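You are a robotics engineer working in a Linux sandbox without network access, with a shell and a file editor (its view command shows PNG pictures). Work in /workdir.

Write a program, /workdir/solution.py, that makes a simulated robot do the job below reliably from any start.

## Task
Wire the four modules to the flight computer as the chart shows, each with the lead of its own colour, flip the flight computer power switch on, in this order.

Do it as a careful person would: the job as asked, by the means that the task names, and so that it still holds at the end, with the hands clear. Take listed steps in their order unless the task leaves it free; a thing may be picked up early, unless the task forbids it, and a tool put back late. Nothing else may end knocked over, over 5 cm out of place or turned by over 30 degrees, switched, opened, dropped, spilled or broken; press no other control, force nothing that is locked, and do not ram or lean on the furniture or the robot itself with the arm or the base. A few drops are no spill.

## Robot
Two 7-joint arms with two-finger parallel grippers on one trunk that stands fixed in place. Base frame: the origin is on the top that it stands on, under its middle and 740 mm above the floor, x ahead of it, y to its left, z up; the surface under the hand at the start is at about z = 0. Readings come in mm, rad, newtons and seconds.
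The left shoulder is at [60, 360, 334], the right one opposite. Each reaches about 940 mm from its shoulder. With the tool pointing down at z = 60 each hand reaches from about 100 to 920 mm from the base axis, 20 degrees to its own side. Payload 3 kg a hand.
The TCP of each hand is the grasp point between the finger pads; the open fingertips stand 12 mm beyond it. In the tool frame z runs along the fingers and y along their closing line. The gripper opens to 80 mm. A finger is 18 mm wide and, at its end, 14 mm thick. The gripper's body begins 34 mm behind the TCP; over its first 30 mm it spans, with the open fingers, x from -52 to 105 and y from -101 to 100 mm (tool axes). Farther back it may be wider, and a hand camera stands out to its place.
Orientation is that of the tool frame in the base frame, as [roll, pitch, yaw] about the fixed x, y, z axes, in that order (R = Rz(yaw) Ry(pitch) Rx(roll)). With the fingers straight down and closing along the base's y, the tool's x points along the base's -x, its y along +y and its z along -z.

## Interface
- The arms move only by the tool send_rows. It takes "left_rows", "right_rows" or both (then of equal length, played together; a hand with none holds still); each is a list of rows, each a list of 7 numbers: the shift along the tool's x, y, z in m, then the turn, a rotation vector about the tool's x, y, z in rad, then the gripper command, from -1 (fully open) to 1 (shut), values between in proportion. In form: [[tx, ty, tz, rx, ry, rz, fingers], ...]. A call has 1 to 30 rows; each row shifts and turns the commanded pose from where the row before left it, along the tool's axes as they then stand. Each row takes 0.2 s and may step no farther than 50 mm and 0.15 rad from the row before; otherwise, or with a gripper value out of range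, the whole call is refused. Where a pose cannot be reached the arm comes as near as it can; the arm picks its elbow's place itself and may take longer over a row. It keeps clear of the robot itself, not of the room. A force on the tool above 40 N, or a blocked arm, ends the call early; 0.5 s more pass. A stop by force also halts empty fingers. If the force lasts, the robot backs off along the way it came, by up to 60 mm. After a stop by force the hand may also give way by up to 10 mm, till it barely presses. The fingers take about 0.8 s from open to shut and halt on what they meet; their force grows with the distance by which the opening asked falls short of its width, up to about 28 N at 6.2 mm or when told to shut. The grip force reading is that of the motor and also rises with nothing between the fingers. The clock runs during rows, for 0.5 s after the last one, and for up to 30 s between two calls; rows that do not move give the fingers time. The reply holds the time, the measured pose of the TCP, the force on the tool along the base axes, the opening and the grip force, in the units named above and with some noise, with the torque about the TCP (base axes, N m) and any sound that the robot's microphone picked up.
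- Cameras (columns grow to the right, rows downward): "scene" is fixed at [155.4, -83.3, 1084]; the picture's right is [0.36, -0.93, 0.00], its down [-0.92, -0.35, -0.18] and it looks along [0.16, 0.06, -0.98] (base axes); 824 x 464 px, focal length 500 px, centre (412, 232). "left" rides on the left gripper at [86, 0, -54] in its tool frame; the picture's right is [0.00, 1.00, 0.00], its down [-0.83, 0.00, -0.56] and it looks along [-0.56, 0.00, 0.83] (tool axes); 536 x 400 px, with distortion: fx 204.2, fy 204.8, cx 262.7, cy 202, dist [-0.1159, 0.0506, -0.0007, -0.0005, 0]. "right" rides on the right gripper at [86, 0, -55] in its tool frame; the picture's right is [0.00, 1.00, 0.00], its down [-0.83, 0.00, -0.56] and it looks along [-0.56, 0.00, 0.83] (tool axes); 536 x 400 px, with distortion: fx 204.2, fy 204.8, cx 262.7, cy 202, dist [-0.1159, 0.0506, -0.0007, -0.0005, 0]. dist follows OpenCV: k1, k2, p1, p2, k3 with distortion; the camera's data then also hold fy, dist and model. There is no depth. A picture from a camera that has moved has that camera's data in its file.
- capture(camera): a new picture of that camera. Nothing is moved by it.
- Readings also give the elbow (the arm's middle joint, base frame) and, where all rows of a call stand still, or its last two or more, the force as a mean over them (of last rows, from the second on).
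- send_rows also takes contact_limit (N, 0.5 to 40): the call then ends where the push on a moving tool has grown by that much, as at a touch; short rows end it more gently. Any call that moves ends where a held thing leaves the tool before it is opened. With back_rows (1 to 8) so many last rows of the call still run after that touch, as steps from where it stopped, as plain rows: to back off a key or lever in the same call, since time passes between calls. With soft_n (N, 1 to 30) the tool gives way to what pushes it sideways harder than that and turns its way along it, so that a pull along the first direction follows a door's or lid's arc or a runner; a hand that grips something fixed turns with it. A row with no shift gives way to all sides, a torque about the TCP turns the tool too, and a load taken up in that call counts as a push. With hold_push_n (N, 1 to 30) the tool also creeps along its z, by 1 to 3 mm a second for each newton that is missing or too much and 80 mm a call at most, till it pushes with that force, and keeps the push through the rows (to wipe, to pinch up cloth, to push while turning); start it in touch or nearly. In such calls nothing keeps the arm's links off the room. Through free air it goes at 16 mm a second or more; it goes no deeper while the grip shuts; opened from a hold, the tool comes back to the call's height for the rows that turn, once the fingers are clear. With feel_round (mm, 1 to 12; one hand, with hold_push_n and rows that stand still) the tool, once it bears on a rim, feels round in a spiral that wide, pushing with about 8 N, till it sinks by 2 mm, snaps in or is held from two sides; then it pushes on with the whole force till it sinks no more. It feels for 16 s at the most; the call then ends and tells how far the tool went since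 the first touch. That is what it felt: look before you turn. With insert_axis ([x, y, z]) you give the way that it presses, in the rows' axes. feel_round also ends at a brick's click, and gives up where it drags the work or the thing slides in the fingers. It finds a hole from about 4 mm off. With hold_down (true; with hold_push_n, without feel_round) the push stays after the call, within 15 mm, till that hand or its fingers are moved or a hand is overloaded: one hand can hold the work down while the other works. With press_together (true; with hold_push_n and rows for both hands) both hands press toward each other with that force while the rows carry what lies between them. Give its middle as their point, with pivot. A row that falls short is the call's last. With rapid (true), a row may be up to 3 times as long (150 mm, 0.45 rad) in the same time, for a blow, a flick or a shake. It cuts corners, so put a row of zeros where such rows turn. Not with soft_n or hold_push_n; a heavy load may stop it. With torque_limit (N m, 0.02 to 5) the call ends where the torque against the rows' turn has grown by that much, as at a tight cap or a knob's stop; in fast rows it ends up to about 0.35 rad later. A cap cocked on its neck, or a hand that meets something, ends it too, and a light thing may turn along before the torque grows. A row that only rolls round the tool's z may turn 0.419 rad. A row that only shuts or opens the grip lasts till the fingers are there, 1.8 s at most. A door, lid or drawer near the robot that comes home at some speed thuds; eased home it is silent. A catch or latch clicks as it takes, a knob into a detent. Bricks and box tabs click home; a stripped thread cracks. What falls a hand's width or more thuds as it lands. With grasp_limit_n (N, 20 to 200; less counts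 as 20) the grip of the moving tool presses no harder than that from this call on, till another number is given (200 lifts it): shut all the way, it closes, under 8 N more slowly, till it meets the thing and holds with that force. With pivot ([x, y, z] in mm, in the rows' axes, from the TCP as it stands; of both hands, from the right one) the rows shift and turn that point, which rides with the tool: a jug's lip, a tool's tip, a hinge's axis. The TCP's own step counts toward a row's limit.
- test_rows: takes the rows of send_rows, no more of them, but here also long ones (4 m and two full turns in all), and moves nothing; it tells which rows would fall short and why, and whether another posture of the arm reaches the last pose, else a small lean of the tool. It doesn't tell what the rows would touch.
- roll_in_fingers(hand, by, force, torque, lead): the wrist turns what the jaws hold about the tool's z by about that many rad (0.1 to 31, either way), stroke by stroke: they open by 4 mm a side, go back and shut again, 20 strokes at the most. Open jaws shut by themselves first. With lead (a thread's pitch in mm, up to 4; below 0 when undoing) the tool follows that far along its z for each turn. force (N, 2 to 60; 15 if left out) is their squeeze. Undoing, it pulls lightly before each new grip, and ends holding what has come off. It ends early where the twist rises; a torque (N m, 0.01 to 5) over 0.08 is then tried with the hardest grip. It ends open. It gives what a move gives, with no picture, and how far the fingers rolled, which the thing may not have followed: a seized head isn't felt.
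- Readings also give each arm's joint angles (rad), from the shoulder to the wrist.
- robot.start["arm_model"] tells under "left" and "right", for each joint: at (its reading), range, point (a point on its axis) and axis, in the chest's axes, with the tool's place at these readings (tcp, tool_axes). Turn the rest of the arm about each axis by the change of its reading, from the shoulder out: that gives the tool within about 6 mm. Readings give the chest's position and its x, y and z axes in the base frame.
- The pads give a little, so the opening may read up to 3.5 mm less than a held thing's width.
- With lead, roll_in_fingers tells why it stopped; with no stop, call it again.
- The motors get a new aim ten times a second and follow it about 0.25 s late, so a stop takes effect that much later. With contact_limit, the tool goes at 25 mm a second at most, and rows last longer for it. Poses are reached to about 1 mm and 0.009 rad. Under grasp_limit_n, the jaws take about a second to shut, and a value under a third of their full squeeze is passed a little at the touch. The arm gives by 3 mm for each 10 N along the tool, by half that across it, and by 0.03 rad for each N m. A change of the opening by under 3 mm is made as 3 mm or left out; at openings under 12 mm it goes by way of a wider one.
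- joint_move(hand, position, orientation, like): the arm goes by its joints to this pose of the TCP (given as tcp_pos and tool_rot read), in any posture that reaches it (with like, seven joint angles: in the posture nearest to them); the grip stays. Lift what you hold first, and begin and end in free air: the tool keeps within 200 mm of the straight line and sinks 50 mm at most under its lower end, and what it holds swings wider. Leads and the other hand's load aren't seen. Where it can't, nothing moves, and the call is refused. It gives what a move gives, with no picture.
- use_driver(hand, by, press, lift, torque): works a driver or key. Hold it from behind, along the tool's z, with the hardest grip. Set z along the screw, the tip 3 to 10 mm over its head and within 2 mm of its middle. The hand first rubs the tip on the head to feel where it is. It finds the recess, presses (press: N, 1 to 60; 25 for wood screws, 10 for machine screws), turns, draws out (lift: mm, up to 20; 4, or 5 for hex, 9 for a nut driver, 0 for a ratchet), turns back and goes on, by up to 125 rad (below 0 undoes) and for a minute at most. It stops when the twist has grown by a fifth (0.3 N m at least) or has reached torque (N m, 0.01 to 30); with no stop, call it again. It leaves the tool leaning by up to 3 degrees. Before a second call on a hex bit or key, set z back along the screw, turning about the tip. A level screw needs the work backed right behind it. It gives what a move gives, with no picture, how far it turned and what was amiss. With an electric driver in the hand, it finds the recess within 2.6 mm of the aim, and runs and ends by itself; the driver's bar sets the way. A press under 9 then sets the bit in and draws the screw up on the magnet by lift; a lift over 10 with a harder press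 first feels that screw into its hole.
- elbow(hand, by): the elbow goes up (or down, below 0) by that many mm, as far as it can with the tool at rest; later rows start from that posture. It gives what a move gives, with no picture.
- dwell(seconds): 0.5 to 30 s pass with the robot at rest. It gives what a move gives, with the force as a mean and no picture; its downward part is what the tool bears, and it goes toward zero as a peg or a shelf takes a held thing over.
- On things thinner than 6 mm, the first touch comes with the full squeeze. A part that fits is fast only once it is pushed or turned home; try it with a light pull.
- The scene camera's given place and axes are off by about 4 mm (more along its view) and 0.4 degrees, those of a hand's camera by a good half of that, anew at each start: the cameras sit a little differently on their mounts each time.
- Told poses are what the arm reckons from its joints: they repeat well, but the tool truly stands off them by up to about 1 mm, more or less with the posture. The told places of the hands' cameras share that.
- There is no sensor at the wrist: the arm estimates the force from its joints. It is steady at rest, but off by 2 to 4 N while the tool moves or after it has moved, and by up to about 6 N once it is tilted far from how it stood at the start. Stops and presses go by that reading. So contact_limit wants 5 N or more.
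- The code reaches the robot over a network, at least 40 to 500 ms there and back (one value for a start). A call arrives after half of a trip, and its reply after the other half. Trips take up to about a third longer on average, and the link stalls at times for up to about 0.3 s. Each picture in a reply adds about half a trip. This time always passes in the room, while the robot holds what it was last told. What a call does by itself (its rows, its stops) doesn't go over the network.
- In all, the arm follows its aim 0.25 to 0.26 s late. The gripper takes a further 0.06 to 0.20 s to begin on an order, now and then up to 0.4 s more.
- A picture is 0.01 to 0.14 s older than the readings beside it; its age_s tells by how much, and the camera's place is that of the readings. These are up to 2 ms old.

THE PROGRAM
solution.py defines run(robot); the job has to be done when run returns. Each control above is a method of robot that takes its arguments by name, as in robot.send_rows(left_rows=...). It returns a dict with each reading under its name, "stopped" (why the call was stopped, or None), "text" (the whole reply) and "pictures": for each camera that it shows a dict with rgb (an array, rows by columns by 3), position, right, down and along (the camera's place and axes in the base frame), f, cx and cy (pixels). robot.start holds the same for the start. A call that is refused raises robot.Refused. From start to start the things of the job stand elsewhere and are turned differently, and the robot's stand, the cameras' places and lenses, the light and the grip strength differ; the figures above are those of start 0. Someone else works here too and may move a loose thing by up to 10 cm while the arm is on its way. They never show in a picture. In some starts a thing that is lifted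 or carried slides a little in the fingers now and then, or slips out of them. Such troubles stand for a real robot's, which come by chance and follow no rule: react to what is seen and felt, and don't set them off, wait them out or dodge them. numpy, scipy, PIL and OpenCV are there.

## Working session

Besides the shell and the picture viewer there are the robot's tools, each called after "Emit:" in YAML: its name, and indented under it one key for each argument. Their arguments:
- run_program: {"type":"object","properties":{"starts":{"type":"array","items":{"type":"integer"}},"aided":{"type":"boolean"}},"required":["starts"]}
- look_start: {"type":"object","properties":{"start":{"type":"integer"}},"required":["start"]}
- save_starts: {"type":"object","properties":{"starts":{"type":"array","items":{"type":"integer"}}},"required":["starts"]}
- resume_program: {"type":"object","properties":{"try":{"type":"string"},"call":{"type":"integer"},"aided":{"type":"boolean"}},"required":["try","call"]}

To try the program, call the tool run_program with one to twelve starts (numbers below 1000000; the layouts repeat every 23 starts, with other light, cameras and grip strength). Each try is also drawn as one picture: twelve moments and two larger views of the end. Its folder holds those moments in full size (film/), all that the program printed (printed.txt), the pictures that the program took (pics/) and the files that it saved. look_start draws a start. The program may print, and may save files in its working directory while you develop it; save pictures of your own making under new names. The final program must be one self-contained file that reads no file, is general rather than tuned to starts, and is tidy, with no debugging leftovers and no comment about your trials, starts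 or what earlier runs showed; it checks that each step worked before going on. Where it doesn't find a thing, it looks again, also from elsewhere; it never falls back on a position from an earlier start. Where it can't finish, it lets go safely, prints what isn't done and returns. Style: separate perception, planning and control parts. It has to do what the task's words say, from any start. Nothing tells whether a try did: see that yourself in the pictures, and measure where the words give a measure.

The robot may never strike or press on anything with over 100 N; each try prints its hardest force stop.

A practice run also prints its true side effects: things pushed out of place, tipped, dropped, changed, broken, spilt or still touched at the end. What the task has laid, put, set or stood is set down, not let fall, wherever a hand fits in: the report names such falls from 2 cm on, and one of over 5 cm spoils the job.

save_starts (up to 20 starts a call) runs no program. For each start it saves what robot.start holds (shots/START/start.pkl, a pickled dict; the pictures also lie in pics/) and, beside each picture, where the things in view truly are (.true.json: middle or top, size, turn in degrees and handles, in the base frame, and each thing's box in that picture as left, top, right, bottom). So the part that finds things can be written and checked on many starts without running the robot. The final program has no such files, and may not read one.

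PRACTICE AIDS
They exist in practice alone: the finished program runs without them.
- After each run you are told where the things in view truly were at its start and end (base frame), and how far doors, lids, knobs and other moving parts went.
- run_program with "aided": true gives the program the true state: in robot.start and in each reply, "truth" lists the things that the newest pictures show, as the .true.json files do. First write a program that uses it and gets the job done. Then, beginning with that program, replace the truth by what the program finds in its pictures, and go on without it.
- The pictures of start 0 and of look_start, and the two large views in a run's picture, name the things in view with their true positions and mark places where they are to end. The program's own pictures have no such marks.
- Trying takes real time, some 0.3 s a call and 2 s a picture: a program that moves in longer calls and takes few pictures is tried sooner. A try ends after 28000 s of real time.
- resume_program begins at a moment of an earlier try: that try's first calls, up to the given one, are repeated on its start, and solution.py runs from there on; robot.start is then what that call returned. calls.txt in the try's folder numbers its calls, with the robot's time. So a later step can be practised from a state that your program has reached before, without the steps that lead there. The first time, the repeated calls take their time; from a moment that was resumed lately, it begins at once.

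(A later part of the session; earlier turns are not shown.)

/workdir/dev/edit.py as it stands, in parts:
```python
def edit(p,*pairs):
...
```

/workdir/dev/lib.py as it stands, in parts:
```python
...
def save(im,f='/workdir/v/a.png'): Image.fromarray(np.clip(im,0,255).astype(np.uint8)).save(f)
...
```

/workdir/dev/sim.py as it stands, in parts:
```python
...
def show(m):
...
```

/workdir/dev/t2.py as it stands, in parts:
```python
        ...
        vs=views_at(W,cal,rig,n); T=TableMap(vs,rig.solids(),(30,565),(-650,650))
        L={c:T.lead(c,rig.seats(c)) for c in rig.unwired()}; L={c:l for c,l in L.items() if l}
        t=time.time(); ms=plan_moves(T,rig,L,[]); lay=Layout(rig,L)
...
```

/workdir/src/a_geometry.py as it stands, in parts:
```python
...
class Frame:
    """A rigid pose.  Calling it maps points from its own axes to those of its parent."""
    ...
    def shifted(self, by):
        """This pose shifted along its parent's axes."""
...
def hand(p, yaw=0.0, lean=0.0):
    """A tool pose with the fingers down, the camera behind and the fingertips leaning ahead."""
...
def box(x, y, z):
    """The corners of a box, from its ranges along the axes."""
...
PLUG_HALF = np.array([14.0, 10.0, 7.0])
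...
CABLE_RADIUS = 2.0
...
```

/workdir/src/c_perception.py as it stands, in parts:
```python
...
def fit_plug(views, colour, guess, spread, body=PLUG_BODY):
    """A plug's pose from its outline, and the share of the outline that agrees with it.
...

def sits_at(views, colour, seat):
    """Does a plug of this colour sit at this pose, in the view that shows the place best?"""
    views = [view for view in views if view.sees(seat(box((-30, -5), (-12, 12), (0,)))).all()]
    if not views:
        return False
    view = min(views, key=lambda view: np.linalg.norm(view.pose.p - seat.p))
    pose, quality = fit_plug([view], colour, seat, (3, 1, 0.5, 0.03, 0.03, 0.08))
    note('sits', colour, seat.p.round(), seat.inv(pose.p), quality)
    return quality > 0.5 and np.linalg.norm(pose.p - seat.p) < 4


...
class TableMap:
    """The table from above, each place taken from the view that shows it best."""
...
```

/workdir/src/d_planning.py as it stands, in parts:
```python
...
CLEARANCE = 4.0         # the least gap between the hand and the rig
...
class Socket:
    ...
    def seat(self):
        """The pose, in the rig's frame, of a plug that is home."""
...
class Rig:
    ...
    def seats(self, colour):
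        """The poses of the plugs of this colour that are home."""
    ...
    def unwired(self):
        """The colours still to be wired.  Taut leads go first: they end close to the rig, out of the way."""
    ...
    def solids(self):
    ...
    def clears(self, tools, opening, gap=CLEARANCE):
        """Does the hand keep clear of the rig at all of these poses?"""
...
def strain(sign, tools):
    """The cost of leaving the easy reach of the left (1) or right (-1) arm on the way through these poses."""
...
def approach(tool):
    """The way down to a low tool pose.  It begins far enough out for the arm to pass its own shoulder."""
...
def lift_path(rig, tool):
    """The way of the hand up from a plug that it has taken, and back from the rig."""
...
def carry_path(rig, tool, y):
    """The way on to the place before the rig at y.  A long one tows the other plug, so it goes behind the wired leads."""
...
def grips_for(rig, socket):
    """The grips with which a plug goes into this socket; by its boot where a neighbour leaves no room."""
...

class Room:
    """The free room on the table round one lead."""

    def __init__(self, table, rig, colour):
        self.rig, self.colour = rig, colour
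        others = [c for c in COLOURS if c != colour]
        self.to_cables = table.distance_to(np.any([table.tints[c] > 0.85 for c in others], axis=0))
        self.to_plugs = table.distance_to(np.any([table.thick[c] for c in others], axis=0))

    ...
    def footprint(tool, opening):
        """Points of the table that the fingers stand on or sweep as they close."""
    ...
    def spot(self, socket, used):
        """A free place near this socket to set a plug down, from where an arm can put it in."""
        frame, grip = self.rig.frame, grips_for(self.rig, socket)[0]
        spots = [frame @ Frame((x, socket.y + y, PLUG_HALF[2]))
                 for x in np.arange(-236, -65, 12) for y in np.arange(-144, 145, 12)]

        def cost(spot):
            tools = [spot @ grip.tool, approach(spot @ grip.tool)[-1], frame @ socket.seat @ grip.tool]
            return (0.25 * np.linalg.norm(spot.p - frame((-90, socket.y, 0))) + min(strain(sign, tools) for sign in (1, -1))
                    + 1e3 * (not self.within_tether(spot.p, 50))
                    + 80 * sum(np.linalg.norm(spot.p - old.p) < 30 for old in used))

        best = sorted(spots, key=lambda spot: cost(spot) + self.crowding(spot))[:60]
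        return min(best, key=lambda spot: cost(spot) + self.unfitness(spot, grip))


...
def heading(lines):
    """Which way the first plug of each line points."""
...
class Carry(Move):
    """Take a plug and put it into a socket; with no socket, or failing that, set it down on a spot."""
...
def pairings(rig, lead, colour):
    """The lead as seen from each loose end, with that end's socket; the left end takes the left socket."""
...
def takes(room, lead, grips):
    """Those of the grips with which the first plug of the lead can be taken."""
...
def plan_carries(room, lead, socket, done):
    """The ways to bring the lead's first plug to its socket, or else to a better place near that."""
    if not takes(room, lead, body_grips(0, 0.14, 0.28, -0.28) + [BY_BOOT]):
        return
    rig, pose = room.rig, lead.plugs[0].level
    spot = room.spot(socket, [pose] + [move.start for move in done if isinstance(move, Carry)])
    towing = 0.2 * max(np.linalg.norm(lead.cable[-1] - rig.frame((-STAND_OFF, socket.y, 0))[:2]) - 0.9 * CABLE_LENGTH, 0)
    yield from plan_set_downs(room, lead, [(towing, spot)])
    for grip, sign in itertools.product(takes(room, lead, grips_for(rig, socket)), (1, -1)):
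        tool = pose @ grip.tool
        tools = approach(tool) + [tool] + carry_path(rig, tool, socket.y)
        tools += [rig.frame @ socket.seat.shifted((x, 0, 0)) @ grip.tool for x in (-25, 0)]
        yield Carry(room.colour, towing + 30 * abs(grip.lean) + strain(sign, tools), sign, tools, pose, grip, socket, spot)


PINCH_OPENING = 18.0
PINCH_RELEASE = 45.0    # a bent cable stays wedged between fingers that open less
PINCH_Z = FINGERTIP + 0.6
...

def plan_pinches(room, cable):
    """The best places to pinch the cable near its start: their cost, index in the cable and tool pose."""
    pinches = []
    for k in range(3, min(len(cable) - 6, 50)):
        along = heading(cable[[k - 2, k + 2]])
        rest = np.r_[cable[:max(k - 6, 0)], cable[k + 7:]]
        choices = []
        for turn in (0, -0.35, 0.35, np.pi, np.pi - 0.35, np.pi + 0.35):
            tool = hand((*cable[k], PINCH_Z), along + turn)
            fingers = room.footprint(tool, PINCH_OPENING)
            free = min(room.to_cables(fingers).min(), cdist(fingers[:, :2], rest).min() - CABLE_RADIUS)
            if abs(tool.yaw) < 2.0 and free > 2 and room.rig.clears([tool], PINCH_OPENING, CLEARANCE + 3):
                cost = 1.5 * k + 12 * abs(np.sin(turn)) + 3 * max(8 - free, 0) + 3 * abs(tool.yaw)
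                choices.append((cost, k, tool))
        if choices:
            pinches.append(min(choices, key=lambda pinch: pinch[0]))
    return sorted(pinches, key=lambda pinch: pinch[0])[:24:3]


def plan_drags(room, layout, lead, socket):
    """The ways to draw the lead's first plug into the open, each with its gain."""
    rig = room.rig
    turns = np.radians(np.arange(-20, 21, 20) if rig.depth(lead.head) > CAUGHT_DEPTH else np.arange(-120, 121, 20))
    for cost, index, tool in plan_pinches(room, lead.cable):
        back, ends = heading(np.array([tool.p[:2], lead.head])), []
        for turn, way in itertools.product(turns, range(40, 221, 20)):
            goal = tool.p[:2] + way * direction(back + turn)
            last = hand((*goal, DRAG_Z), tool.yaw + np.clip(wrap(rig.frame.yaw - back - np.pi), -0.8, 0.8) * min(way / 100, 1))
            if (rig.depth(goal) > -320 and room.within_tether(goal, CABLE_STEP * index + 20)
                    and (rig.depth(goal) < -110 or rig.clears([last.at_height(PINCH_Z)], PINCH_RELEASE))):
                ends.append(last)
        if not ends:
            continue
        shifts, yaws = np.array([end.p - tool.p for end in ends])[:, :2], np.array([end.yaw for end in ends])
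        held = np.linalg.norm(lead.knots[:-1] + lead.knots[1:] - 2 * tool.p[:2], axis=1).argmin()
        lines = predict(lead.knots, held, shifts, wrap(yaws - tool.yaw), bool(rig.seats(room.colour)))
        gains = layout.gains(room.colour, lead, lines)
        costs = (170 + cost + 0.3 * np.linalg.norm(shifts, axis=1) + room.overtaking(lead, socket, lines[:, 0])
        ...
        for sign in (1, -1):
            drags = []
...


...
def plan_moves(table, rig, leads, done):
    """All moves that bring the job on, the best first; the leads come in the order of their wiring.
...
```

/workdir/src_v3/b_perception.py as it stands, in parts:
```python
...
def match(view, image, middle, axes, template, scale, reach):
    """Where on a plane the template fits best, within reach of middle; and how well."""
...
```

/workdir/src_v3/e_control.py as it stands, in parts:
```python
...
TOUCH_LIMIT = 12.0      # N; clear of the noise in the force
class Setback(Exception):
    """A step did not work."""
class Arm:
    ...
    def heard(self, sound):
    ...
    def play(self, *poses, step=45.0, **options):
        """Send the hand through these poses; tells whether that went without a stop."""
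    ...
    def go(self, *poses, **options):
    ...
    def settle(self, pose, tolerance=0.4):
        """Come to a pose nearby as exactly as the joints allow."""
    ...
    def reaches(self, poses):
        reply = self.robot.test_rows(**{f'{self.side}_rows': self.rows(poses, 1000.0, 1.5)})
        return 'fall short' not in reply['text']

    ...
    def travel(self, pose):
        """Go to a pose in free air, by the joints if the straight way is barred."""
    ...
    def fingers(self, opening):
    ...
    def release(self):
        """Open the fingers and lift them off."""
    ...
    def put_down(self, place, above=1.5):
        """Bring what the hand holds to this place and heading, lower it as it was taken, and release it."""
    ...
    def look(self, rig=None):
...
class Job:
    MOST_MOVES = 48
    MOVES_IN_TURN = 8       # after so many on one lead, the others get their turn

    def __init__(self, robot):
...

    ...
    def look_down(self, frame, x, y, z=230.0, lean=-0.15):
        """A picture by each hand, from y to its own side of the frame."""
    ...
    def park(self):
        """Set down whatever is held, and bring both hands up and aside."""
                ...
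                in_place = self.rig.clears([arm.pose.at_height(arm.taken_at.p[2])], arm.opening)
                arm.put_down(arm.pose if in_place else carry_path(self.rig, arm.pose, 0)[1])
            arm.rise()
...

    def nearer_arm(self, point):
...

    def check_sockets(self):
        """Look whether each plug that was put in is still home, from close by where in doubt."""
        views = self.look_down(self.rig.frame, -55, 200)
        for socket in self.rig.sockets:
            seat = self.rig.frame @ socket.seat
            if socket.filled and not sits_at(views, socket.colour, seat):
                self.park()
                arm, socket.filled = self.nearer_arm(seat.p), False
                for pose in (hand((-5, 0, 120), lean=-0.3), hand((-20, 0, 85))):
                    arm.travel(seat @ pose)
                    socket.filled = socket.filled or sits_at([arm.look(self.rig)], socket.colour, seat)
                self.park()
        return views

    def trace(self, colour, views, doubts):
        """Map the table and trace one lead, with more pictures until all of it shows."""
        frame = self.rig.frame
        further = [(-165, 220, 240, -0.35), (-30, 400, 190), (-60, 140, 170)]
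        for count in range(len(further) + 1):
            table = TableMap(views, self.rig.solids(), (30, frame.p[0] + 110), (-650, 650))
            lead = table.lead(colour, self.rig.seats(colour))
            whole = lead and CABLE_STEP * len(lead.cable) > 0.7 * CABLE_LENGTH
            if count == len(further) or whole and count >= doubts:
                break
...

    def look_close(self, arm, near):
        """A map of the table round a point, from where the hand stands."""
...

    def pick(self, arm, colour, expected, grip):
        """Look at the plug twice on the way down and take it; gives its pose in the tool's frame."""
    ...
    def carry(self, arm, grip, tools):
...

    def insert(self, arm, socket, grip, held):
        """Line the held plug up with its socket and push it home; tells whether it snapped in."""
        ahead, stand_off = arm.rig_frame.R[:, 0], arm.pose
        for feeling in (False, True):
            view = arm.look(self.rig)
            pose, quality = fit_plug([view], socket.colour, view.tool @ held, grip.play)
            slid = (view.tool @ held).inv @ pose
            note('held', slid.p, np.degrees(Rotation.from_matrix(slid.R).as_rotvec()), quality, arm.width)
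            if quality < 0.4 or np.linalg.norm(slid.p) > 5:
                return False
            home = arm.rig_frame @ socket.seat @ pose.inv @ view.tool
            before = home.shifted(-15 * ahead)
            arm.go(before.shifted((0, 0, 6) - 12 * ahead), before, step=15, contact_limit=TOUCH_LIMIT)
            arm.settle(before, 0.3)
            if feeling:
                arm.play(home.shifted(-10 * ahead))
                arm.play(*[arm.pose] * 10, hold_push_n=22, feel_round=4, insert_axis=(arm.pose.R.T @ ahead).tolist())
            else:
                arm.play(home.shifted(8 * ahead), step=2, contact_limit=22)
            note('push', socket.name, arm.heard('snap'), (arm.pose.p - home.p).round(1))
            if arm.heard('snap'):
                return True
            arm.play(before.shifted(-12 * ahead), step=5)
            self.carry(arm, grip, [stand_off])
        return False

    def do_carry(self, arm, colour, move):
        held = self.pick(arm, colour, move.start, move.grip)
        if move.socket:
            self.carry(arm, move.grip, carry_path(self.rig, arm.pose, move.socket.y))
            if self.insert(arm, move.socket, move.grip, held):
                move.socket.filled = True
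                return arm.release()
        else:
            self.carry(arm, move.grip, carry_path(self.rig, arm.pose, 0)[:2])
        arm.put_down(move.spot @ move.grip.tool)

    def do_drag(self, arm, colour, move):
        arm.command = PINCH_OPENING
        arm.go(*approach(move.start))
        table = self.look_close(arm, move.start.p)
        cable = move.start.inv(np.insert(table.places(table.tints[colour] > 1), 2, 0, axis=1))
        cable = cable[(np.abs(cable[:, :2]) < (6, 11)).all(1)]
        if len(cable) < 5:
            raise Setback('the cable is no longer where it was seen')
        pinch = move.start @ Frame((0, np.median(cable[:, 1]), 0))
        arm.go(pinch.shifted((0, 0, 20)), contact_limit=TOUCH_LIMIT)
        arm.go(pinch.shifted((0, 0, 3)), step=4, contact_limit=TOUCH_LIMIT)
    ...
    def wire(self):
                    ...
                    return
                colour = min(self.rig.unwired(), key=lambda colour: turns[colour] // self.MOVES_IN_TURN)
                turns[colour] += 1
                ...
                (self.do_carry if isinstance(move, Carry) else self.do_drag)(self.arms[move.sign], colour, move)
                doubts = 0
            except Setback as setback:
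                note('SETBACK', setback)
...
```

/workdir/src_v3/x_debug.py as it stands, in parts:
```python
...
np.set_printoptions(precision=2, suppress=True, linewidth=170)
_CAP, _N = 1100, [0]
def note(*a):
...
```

View /workdir/v/a.png

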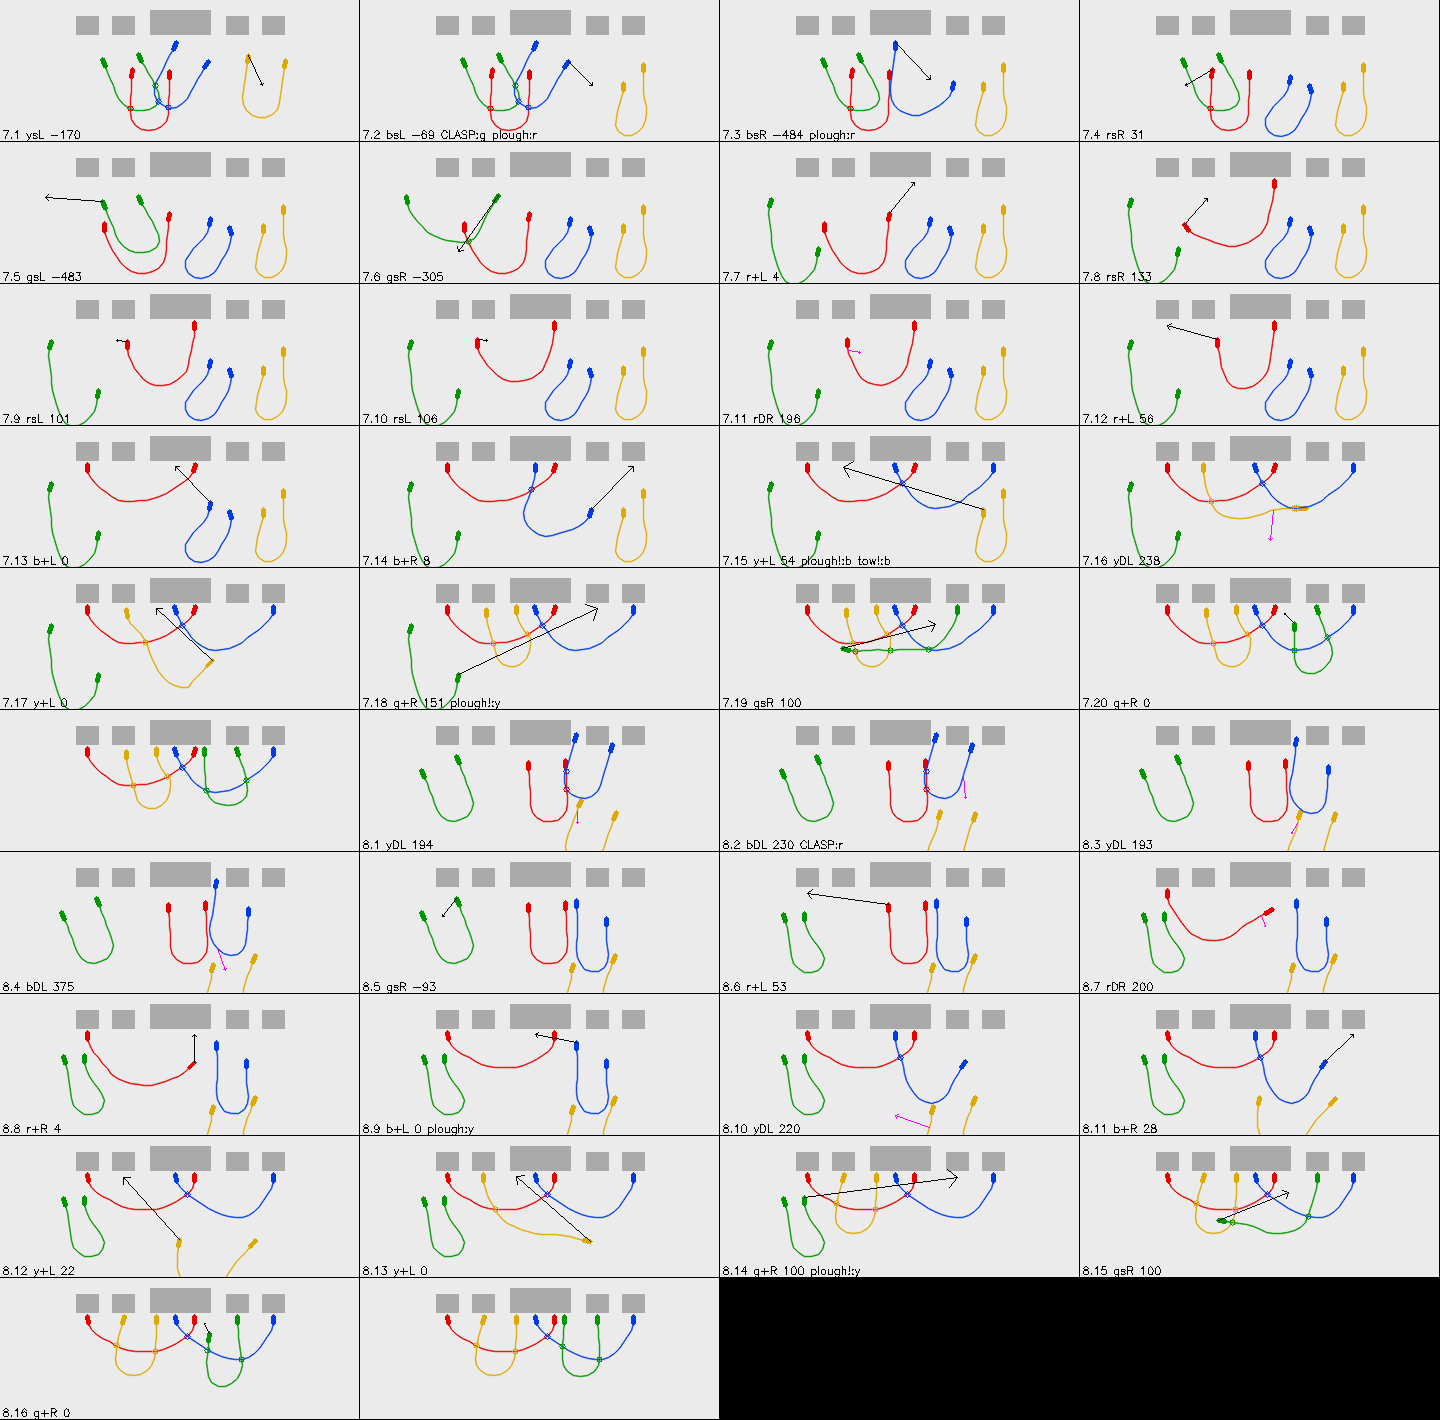

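```bash
cd /workdir && cat > /tmp/e3.py <<'EOF'
exec(open('/workdir/dev/edit.py').read())
edit('d_planning.py',
("""            tools = [spot @ grip.tool, approach(spot @ grip.tool)[-1], frame @ socket.seat @ grip.tool]
            return (0.25 * np.linalg.norm(spot.p - frame((-90, socket.y, 0))) + min(strain(sign, tools) for sign in (1, -1))
""","""            tools = [spot @ grip.tool, approach(spot @ grip.tool)[-1]]
            return (0.25 * np.linalg.norm(spot.p - frame((-90, socket.y, 0))) + min(strain(sign, tools) + there[sign] for sign in there)
"""),
("""        spots = [frame @ Frame((x, socket.y + y, PLUG_HALF[2]))""","""        there = {sign: strain(sign, push_path(self.rig, socket, grip)) for sign in (1, -1)}
        spots = [frame @ Frame((x, socket.y + y, PLUG_HALF[2]))"""),
("""class Room:""",'''def push_path(rig, socket, grip):
    return [rig.frame @ socket.seat.shifted((x, 0, 0)) @ grip.tool for x in (-25, 0)]


class Room:'''),
("""    for grip, sign in itertools.product(takes(room, lead, grips_for(rig, socket)), (1, -1)):
        tool = pose @ grip.tool
        tools = approach(tool) + [tool] + carry_path(rig, tool, socket.y)
        tools += [rig.frame @ socket.seat.shifted((x, 0, 0)) @ grip.tool for x in (-25, 0)]
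        yield Carry(room.colour, towing + 30 * abs(grip.lean) + strain(sign, tools), sign, tools, pose, grip, socket, spot)
""","""    grips = grips_for(rig, socket)
    least = min(strain(sign, push_path(rig, socket, grips[0])) for sign in (1, -1))
    for grip, sign in itertools.product(takes(room, lead, grips), (1, -1)):
        tool = pose @ grip.tool
        tools = approach(tool) + [tool] + carry_path(rig, tool, socket.y) + push_path(rig, socket, grip)
        cost = towing + 30 * abs(grip.lean) + strain(sign, tools) - least
        yield Carry(room.colour, cost, sign, tools, pose, grip, socket, spot)
"""))
edit('e_control.py',
("MOST_MOVES = 48","MOST_MOVES = 60"),
("arm.put_down(arm.pose if in_place else carry_path(self.rig, arm.pose, 0)[1])","arm.put_down(arm.pose if in_place else lift_path(self.rig, arm.pose)[-1])"),
(("    def trace(self","    def look_close"),'''    def trace(self, colours, views, doubts):
        """Map the table and trace these leads, with more pictures until all of them show."""
        frame = self.rig.frame
        further = [(-165, 220, 240, -0.35), (-60, 420, 200), (-60, 140, 170)]
        for count, place in enumerate(further):
            views = views + self.look_down(frame, *place)
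            table = TableMap(views, self.rig.solids(), (30, frame.p[0] + 110), frame.p[1] + (-620, 620))
            leads = {colour: table.lead(colour, self.rig.seats(colour)) for colour in colours}
            if count >= doubts and all(lead and lead.whole for lead in leads.values()):
                break
        for colour, lead in leads.items(): note('lead', colour, lead and (len(lead.cable) * 5, lead.whole, [p and (p.pose.p[:2].round().tolist(), round(np.degrees(p.pose.yaw)), round(float(p.quality), 2), p.on_side) for p in lead.plugs]))
        if leads[colours[0]] is None:
            raise Setback(f'the {colours[0]} lead was not found')
        return table, {colour: lead for colour, lead in leads.items() if lead}

'''),
(("    def insert(self","    def do_drag"),'''    def insert(self, arm, socket, grip, held):
        """Line the held plug up with its socket and push it home; tells whether it snapped in."""
        view = arm.look(self.rig)
        pose, quality = fit_plug([view], socket.colour, view.tool @ held, grip.play)
        slid = (view.tool @ held).inv @ pose
        note('held', slid.p, np.degrees(Rotation.from_matrix(slid.R).as_rotvec()), quality, arm.width)
        if quality < 0.3 or np.linalg.norm(slid.p) > 5:
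            return False
        ahead, stand_off = arm.rig_frame.R[:, 0], arm.pose
        home = arm.rig_frame @ socket.seat @ pose.inv @ view.tool
        before = home.shifted(-15 * ahead)
        arm.go(before.shifted((0, 0, 6) - 12 * ahead), before, step=15, contact_limit=TOUCH_LIMIT)
        arm.settle(before, 0.3)
        if self.push_home(arm, home, ahead):
            return True
        arm.play(arm.pose.shifted(-25 * ahead), step=4)
        self.carry(arm, grip, [stand_off])
        return False

    @staticmethod
    def push_home(arm, home, ahead):
        """Push; failing that, feel for the mouth; failing that, rock the plug, which may have tipped in the fingers."""
        axis = (home.R.T @ ahead).tolist()
        arm.play(home.shifted(8 * ahead), step=2, contact_limit=22)
        note('push', arm.heard('snap'), (arm.pose.p - home.p).round(1))
        if not arm.heard('snap'):
            arm.play(*[arm.pose] * 10, hold_push_n=22, feel_round=4, insert_axis=axis)
            note('feel', arm.heard('snap'), (arm.pose.p - home.p).round(1))
        up = 1 if arm.pose.p[2] < home.p[2] else -1
        for rise in (3 * up, 6 * up, -3 * up, -6 * up):
            if not arm.heard('snap'):
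                goal = home.shifted((arm.pose.p - home.p) @ ahead * ahead + (0, 0, rise))
                arm.play(goal, goal, goal, step=1, hold_push_n=20, insert_axis=axis)
                note('rock', arm.heard('snap'), (arm.pose.p - home.p).round(1))
        return arm.heard('snap')

    def do_carry(self, arm, move):
        held = self.pick(arm, move.colour, move.start, move.grip)
        if move.socket:
            self.carry(arm, move.grip, carry_path(self.rig, arm.pose, move.socket.y))
            if self.insert(arm, move.socket, move.grip, held):
                move.socket.filled = True
                return arm.release()
        else:
            self.carry(arm, move.grip, lift_path(self.rig, arm.pose))
        arm.put_down(move.spot @ move.grip.tool)

'''),
("def do_drag(self, arm, colour, move):","def do_drag(self, arm, move):"),
("table.tints[colour] > 1), 2, 0","table.tints[move.colour] > 1), 2, 0"),
(("                colour = min(self.rig.unwired()","                doubts = 0\n"),'''                colours = sorted(self.rig.unwired(), key=lambda colour: turns[colour] // self.MOVES_IN_TURN)
                turns[colours[0]] += 1
                table, leads = self.trace(colours, views, doubts // 2)
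                self.park()
                moves = plan_moves(table, self.rig, leads, done)
                move = next((move for move in moves[:30] if self.arms[move.sign].reaches(move.tools)), None)
                if move is None:
                    raise Setback(f'the {colours[0]} lead is out of reach')
                note('MOVE', move.colour, self.arms[move.sign].side, round(move.cost), move.start.p[:2].round(), round(np.degrees(move.start.yaw)), *((move.socket.name if move.socket else move.spot.p[:2].round(), move.grip.back, move.grip.lean) if isinstance(move, Carry) else ('drag', move.end.p[:2].round())))
                turns[colours[0]] -= move.colour != colours[0]
                done.append(move)
                (self.do_carry if isinstance(move, Carry) else self.do_drag)(self.arms[move.sign], move)
'''),
("MOVES_IN_TURN = 8 ","MOVES_IN_TURN = 12"))
edit('x_debug.py',("_CAP, _N = 1100","_CAP, _N = 1700"))
EOF
python3 /tmp/e3.py; python3 dev/t2.py 019_start10:194,230 019_start4:400 019_start7:500; python3 dev/sim.py 9 7
```

```text
019_start10 193 0.8s 26 {'r': 368, 'b': 599} r 9L [357, 46]/15 the red module 8/0.28 | r 18R [357, 46]/15 the red module 8/0.28 | r 108L [357, 46]/15 [350.0, 297.0] 8/-0.28 | r 115R [357, 46]/15 [350.0, 297.0] 8/0
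019_start10 225 1.3s 46 {'r': 0, 'b': 613} r 18R [301, 179]/19 the red module 8/0.28 | r 100R [357, 46]/15 [326.0, -96.0] 8/0 | r 105L [357, 46]/15 [326.0, -96.0] 8/0 | r 108R [357, 46]/15 [326.0, -96.0] 8/-0.28
019_start4 399 0.4s 16 {'r': 142} r 215R [328, 255]/21 drag [303.0, 224.0] | r 224R [319, 251]/25 drag [283.0, 203.0] | r 225R [348, 260]/14 drag [322.0, 230.0] | r 227R [310, 246]/25 drag [275.0, 198.0]
019_start7 473 0.4s 10 {'r': 549, 'b': 975, 'g': 1686} r 100L [282, 34]/-117 [327.0, 2.0] 8/0 | r 100R [282, 34]/-117 [327.0, 2.0] 8/0 | r 108L [282, 34]/-117 [327.0, 2.0] 8/0.28 | r 108L [282, 34]/-117 [327.0, 2.0] 8/-0.28
9: 21 gs gs bs~ ys r+ rs rs rs rD rs rD r+ b+~ yD b+ y+ y+ gs~ g+ gD g+ 26s
7: 20 ys bs(CLASP:g)~ bs~ rs gs gs r+ rs rs rs rD r+ b+ b+ y+~ yD y+ g+~ gs g+ 26s
```

```bash
cd /workdir && python3 - <<'EOF'
exec(open('/workdir/dev/edit.py').read())
edit('d_planning.py',("for x in np.arange(-236, -65, 12) for y in np.arange(-144, 145, 12)]","for x in np.arange(-236, -65, 14) for y in np.arange(-252, 253, 14)]"))
EOF
python3 dev/sim.py 9 7 22 4; python3 - <<'EOF'
import sys; sys.argv=['x','019_start10:194']
s=open('/workdir/dev/t2.py').read().replace("for c in rig.unwired()}","for c in ['blue']}")
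exec(s)
EOF
python3 dev/m.py 019_start10:194 -c 1 -s 1.4
```

```text
9: 16 gs gs bs~ ys r+ rs r+ b+~ yD b+ y+ y+ gs~ g+ gD g+ 21s
7: 17 ys bs(CLASP:g)~ bs~ rs gs gs r+ rs r+ b+ b+ y+~ yD y+ g+~ gs g+ 24s
22: 14 gD bs ys gs gs r+ r+ b+ yD b+ y+ y+~ g+~ g+ 22s
4: 14 bD ys gs gs r+ bs r+ b+ ys b+ y+ y+ g+~ g+ 22s
019_start10 193 0.3s 0 {'b': 147} 
```

View /workdir/v/a.png

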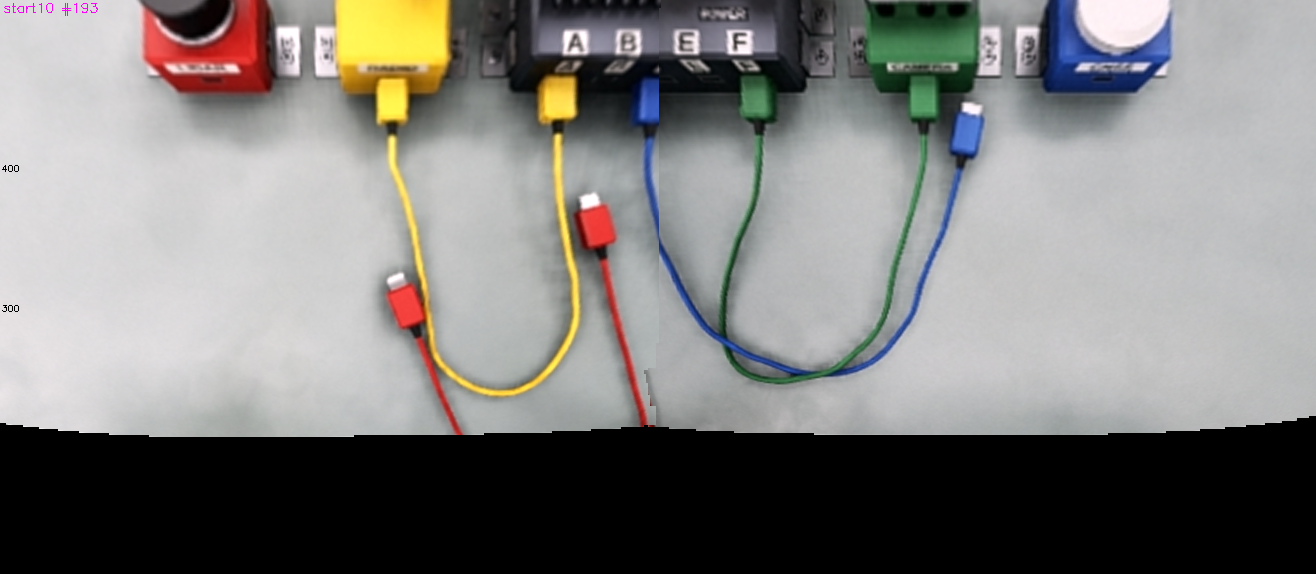

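```bash
cd /workdir && python3 - <<'EOF'
import sys; sys.argv=['x','019_start10:194']
s=open('/workdir/dev/t2.py').read().replace("for c in rig.unwired()}","for c in ['blue']}")
exec(s)
l=L['blue']; print(len(l.cable),l.cable[[0,-1]],l.plugs,l.whole,[ (s.name,s.filled) for s in rig.sockets if s.colour=='blue'])
room=Room(T,rig,'blue'); lead,socket=pairings(rig,l,'blue')[0]
print([(round(c),k,t.p[:2].round()) for c,k,t in plan_pinches(room,lead.cable)])
EOF
```

```text
019_start10 193 0.3s 0 {'b': 147} 
85 [[ 416.06    7.85]
 [ 397.59 -215.92]] [None, Plug(pose=<x.Frame object at 0x7ff2b2925e50>, quality=np.float64(1.0), on_side=False)] True [('the blue module', False), ('port C', True)]
[]
```

```bash
cd /workdir && python3 - <<'EOF'
import sys; sys.argv=['x','019_start10:194']
s=open('/workdir/dev/t2.py').read().replace("for c in rig.unwired()}","for c in ['blue']}")
exec(s)
l=L['blue']; room=Room(T,rig,'blue'); lead,socket=pairings(rig,l,'blue')[0]; cable=lead.cable
for k in range(3,50,4):
    tool=hand((*cable[k],PINCH_Z),heading(cable[[k-2,k+2]])); f=room.footprint(tool,PINCH_OPENING); rest=np.r_[cable[:max(k - 6, 0)], cable[k + 7:]]
    print(k,cable[k].round(),round(tool.yaw,2),room.to_cables(f).min().round(1),cdist(f[:,:2],rest).min().round(1),rig.clears([tool],PINCH_OPENING,7))
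print({c:np.percentile(t[T.source>=0],[50,90,97]).round(2) for c,t in T.tints.items()})
save(np.clip(np.dstack([T.tints[c] for c in ('red','green','blue')])[::-1,::-1]*200,0,255))
EOF
```

```text
019_start10 193 0.3s 0 {'b': 147} 
3 [ 383. -211.] -0.27 0.0 25.9 True
7 [ 364. -206.] -0.3 0.6 25.9 True
11 [ 345. -199.] -0.38 0.0 25.9 True
15 [ 327. -192.] -0.33 0.0 25.9 True
19 [ 307. -186.] -0.32 0.0 25.1 True
23 [ 289. -178.] -0.57 0.0 25.1 True
27 [ 273. -166.] -0.7 0.0 23.4 True
31 [ 260. -151.] -1.08 0.0 23.8 True
35 [ 254. -132.] -1.39 0.0 23.8 True
39 [ 253. -112.] -1.62 0.0 25.0 True
43 [256. -93.] -1.84 0.0 25.1 True
47 [263. -74.] -1.97 0.0 25.5 True
{'red': array([0.  , 0.  , 0.05]), 'yellow': array([0.  , 0.  , 0.02]), 'green': array([0.  , 0.06, 0.17]), 'blue': array([0.  , 0.04, 0.06])}
```

View /workdir/v/a.png

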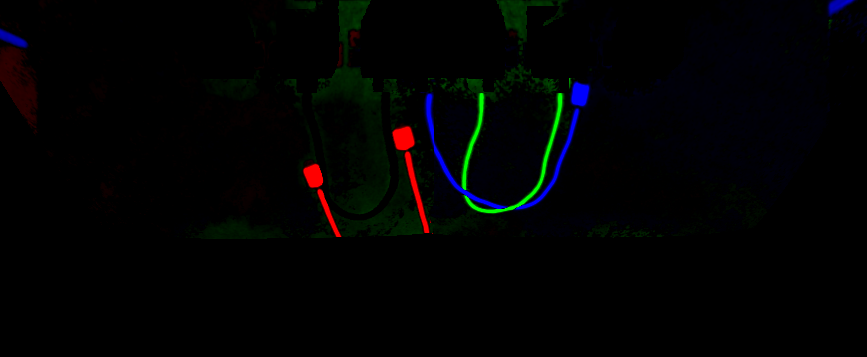

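```bash
cd /workdir && python3 - <<'EOF'
exec(open('/workdir/dev/edit.py').read())
edit('d_planning.py',(("def plan_pinches","def plan_drags"),'''def plan_pinches(room, cable):
    """The best places to pinch the cable near its start: their cost, index in the cable and tool pose."""
    pinches = []
    for k in range(3, min(len(cable) - 10, 66), 3):
        along, rest, choices = heading(cable[[k - 2, k + 2]]), np.r_[cable[:max(k - 6, 0)], cable[k + 7:]], []
        for turn, aside in itertools.product((0, -0.35, 0.35, np.pi, np.pi - 0.35, np.pi + 0.35), (0, -PINCH_PLAY, PINCH_PLAY)):
            tool = hand((*cable[k], PINCH_Z), along + turn) @ Frame((0, aside, 0))
            fingers = room.footprint(tool, PINCH_OPENING)
            free = min(room.to_cables(fingers).min(), cdist(fingers[:, :2], rest).min() - CABLE_RADIUS)
            cost = 1.5 * k + 12 * abs(np.sin(turn)) + abs(aside) + 3 * abs(tool.yaw) + 3 * max(8 - free, 0)
            if abs(tool.yaw) < 2.0 and room.to_cables(tool(box((-9, 0, 9), (-9, 0, 9), (0,)))).min() > 3:
                choices.append((cost + 400 * (free < 2), k, tool))
        choices.sort(key=lambda pinch: pinch[0])
        pinches += itertools.islice((pinch for pinch in choices if room.rig.clears([pinch[2]], PINCH_OPENING, CLEARANCE + 3)), 1)
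    return sorted(pinches, key=lambda pinch: pinch[0])[:8]


'''),
("PINCH_RELEASE = 45.0 ","PINCH_PLAY = 4.0        # how far from the middle of the fingers the cable may lie\nPINCH_RELEASE = 45.0 "))
edit('e_control.py',("        pinch = move.start @ Frame((0, np.median(cable[:, 1]), 0))\n","        aside = np.median(cable[:, 1])\n        pinch = move.start @ Frame((0, aside - np.clip(aside, -PINCH_PLAY, PINCH_PLAY), 0))\n"),
("(np.abs(cable[:, :2]) < (6, 11))","(np.abs(cable[:, :2]) < (6, 12))"))
import sys; sys.argv=['x','019_start10:194']
s=open('/workdir/dev/t2.py').read().replace("for c in rig.unwired()}","for c in ['blue']}")
exec(s)
EOF
grep -h " sits " runs/019_*/log.txt | python3 -c "
import sys,re,numpy as np
R=[(l.split()[2],[float(x) for x in re.findall(r'-?\d+\.?\d*(?:e-?\d+)?',l.split(' sits ')[1])]) for l in sys.stdin]
A=np.array([r[1] for r in R]); C=np.array([r[0] for r in R]); d=np.linalg.norm(A[:,3:6],axis=1); q=A[:,6]
for c in set(C):
    for lo,hi in ((0,.01),(.01,.2),(.2,.3),(.3,.4),(.4,.5),(.5,.7),(.7,1.1)):
        m=(C==c)&(q>=lo)&(q<hi)
        if m.any(): print(c,lo,hi,m.sum(),np.percentile(d[m],[0,50,100]).round(1),end=' | ')
    print()
"
```

```text
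019_start10 193 0.7s 16 {'b': 147} b 213R [382, -215]/-15 drag [358.0, -247.0] | b 216L [382, -215]/-15 drag [349.0, -237.0] | b 220L [368, -212]/-15 drag [333.0, -232.0] | b 226R [368, -212]/-15 drag [332.0, -118.0]
green 0 0.01 3 [0. 0. 0.] | green 0.4 0.5 2 [0.5 0.6 0.8] | green 0.5 0.7 29 [0.1 1.1 3. ] | green 0.7 1.1 461 [0.1 1.1 3.9] | 
yellow 0.3 0.4 8 [0.9 2.4 3.1] | yellow 0.4 0.5 41 [0.2 1.1 3.4] | yellow 0.5 0.7 460 [0.  1.2 3.4] | yellow 0.7 1.1 43 [0.1 0.5 2. ] | 
red 0.7 1.1 128 [0.4 1.2 3.4] | 
blue 0 0.01 3 [0. 0. 0.] | blue 0.5 0.7 3 [1.1 1.8 3.1] | blue 0.7 1.1 245 [0.1 1.2 2.4] | 
```

```bash
cd /workdir && python3 - <<'EOF'
exec(open('/workdir/dev/edit.py').read())
edit('c_perception.py',("def sits_at(views, colour, seat):","def sits_at(views, colour, seat, tolerance):"),
("return quality > 0.5 and np.linalg.norm(pose.p - seat.p) < 4","return quality > 0.25 and np.linalg.norm(pose.p - seat.p) < tolerance"))
edit('e_control.py',(("    def check_sockets","    def trace"),'''    def check_sockets(self):
        """Look whether each plug that was put in is still home: from close by where in doubt, and once all are in."""
        views, last = self.look_down(self.rig.frame, -55, 200), not self.rig.unwired()
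        doubted = [socket for socket in self.rig.sockets
                   if socket.filled and (last or not sits_at(views, socket.colour, self.rig.frame @ socket.seat, 4))]
        for arm in self.arms.values() if doubted else []:
            self.park()
            for socket in sorted(doubted, key=lambda socket: -arm.sign * socket.y):
                if self.nearer_arm(self.rig.frame(socket.seat.p)) is arm:
                    socket.filled = self.is_home(arm, socket)
        if doubted:
            self.park()
        return views

    def is_home(self, arm, socket):
        seat = arm.rig_frame @ socket.seat
        for pose in (hand((-5, 0, 120), lean=-0.3), hand((-20, 0, 85))):
            arm.travel(seat @ pose)
            if sits_at([arm.look(self.rig)], socket.colour, seat, 2.5):
                return True
        return False

'''))
EOF
cat > dev/S.sh <<'EOF'
#!/bin/sh
# one line per move
/workdir/dev/L.sh $1 400 | grep -vE " sits | calib| module (red|green|blue|yellow) | chart " | sed '/CRASH/,$d' | python3 -c "
import sys,re
out='';odd=''
for l in sys.stdin:
    l=l.strip(); w=l.split()
    if len(w)<2: continue
    k=w[1]; rest=' '.join(w[2:])
    rest=re.sub(r'\s+',' ',rest).replace('[ ','[').replace('. ',' ').replace('.]',']').replace('.0,',',').replace('.0]',']').replace('the ','').replace(' module','-m')
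    if k=='lead':
        f=('-' if 'None' in rest.split()[1] else '')+('!' if re.match(r'\w+ \(\d+, (np.)?False',rest) else '')+('s' if 'True)' in rest else '')
        if f: odd+=' '+rest[0]+f
    elif k=='MOVE':
        r=rest.split(); out+='\n'+w[0]+odd+' '+r[0][0]+r[1][0].upper()+' '+' '.join(r[2:]).replace(' 8.0 ',' ').replace('24.3 0.0','boot').replace('drag','D').replace('port ','').replace('] 0','] ') ; odd=''
    elif k=='pick':
        if float(rest.split('] ')[-1].split()[0])<0.7 or 'True' in rest: out+=' |pk '+rest.split('] ')[-1]
    elif k=='pinch':
        if float(w[2])>13.5: out+=' |pz '+rest
    elif k in('push','feel','rock'): out+=' |'+k[0]+('OK' if 'True' in rest else re.sub(r'^\w+ ','',rest))
    elif k=='held':
        if float(w[-2])<0.55 or abs(float(re.findall(r'-?[\d.]+',rest)[0]))>2.8: out+=' |held '+re.sub(r'(\.\d)\d',r'\1',rest)
    elif k=='.':
        if 'CONTACT' in rest and 'heard' not in rest: out+=' c'+w[0][1:]
        elif 'test_rows' in rest: out+=' t!'
        elif ('heard: snap' in rest or 'since first' in rest) and 'pop' not in rest: pass
        else: out+=' <'+w[0]+' '+' '.join(rest.split()[2:])[:${2:-50}]+'>'
    elif k=='SETBACK': out+=odd+' |SB'+w[0]+' '+rest[:32]; odd=''
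    elif k in('switch','pushed'): pass
    else: out+=' |'+w[0]+' '+k+' '+rest[:60]
print(out)
"
EOF
./build.sh && cp -r src src_v4
```

```text
(no output)
```

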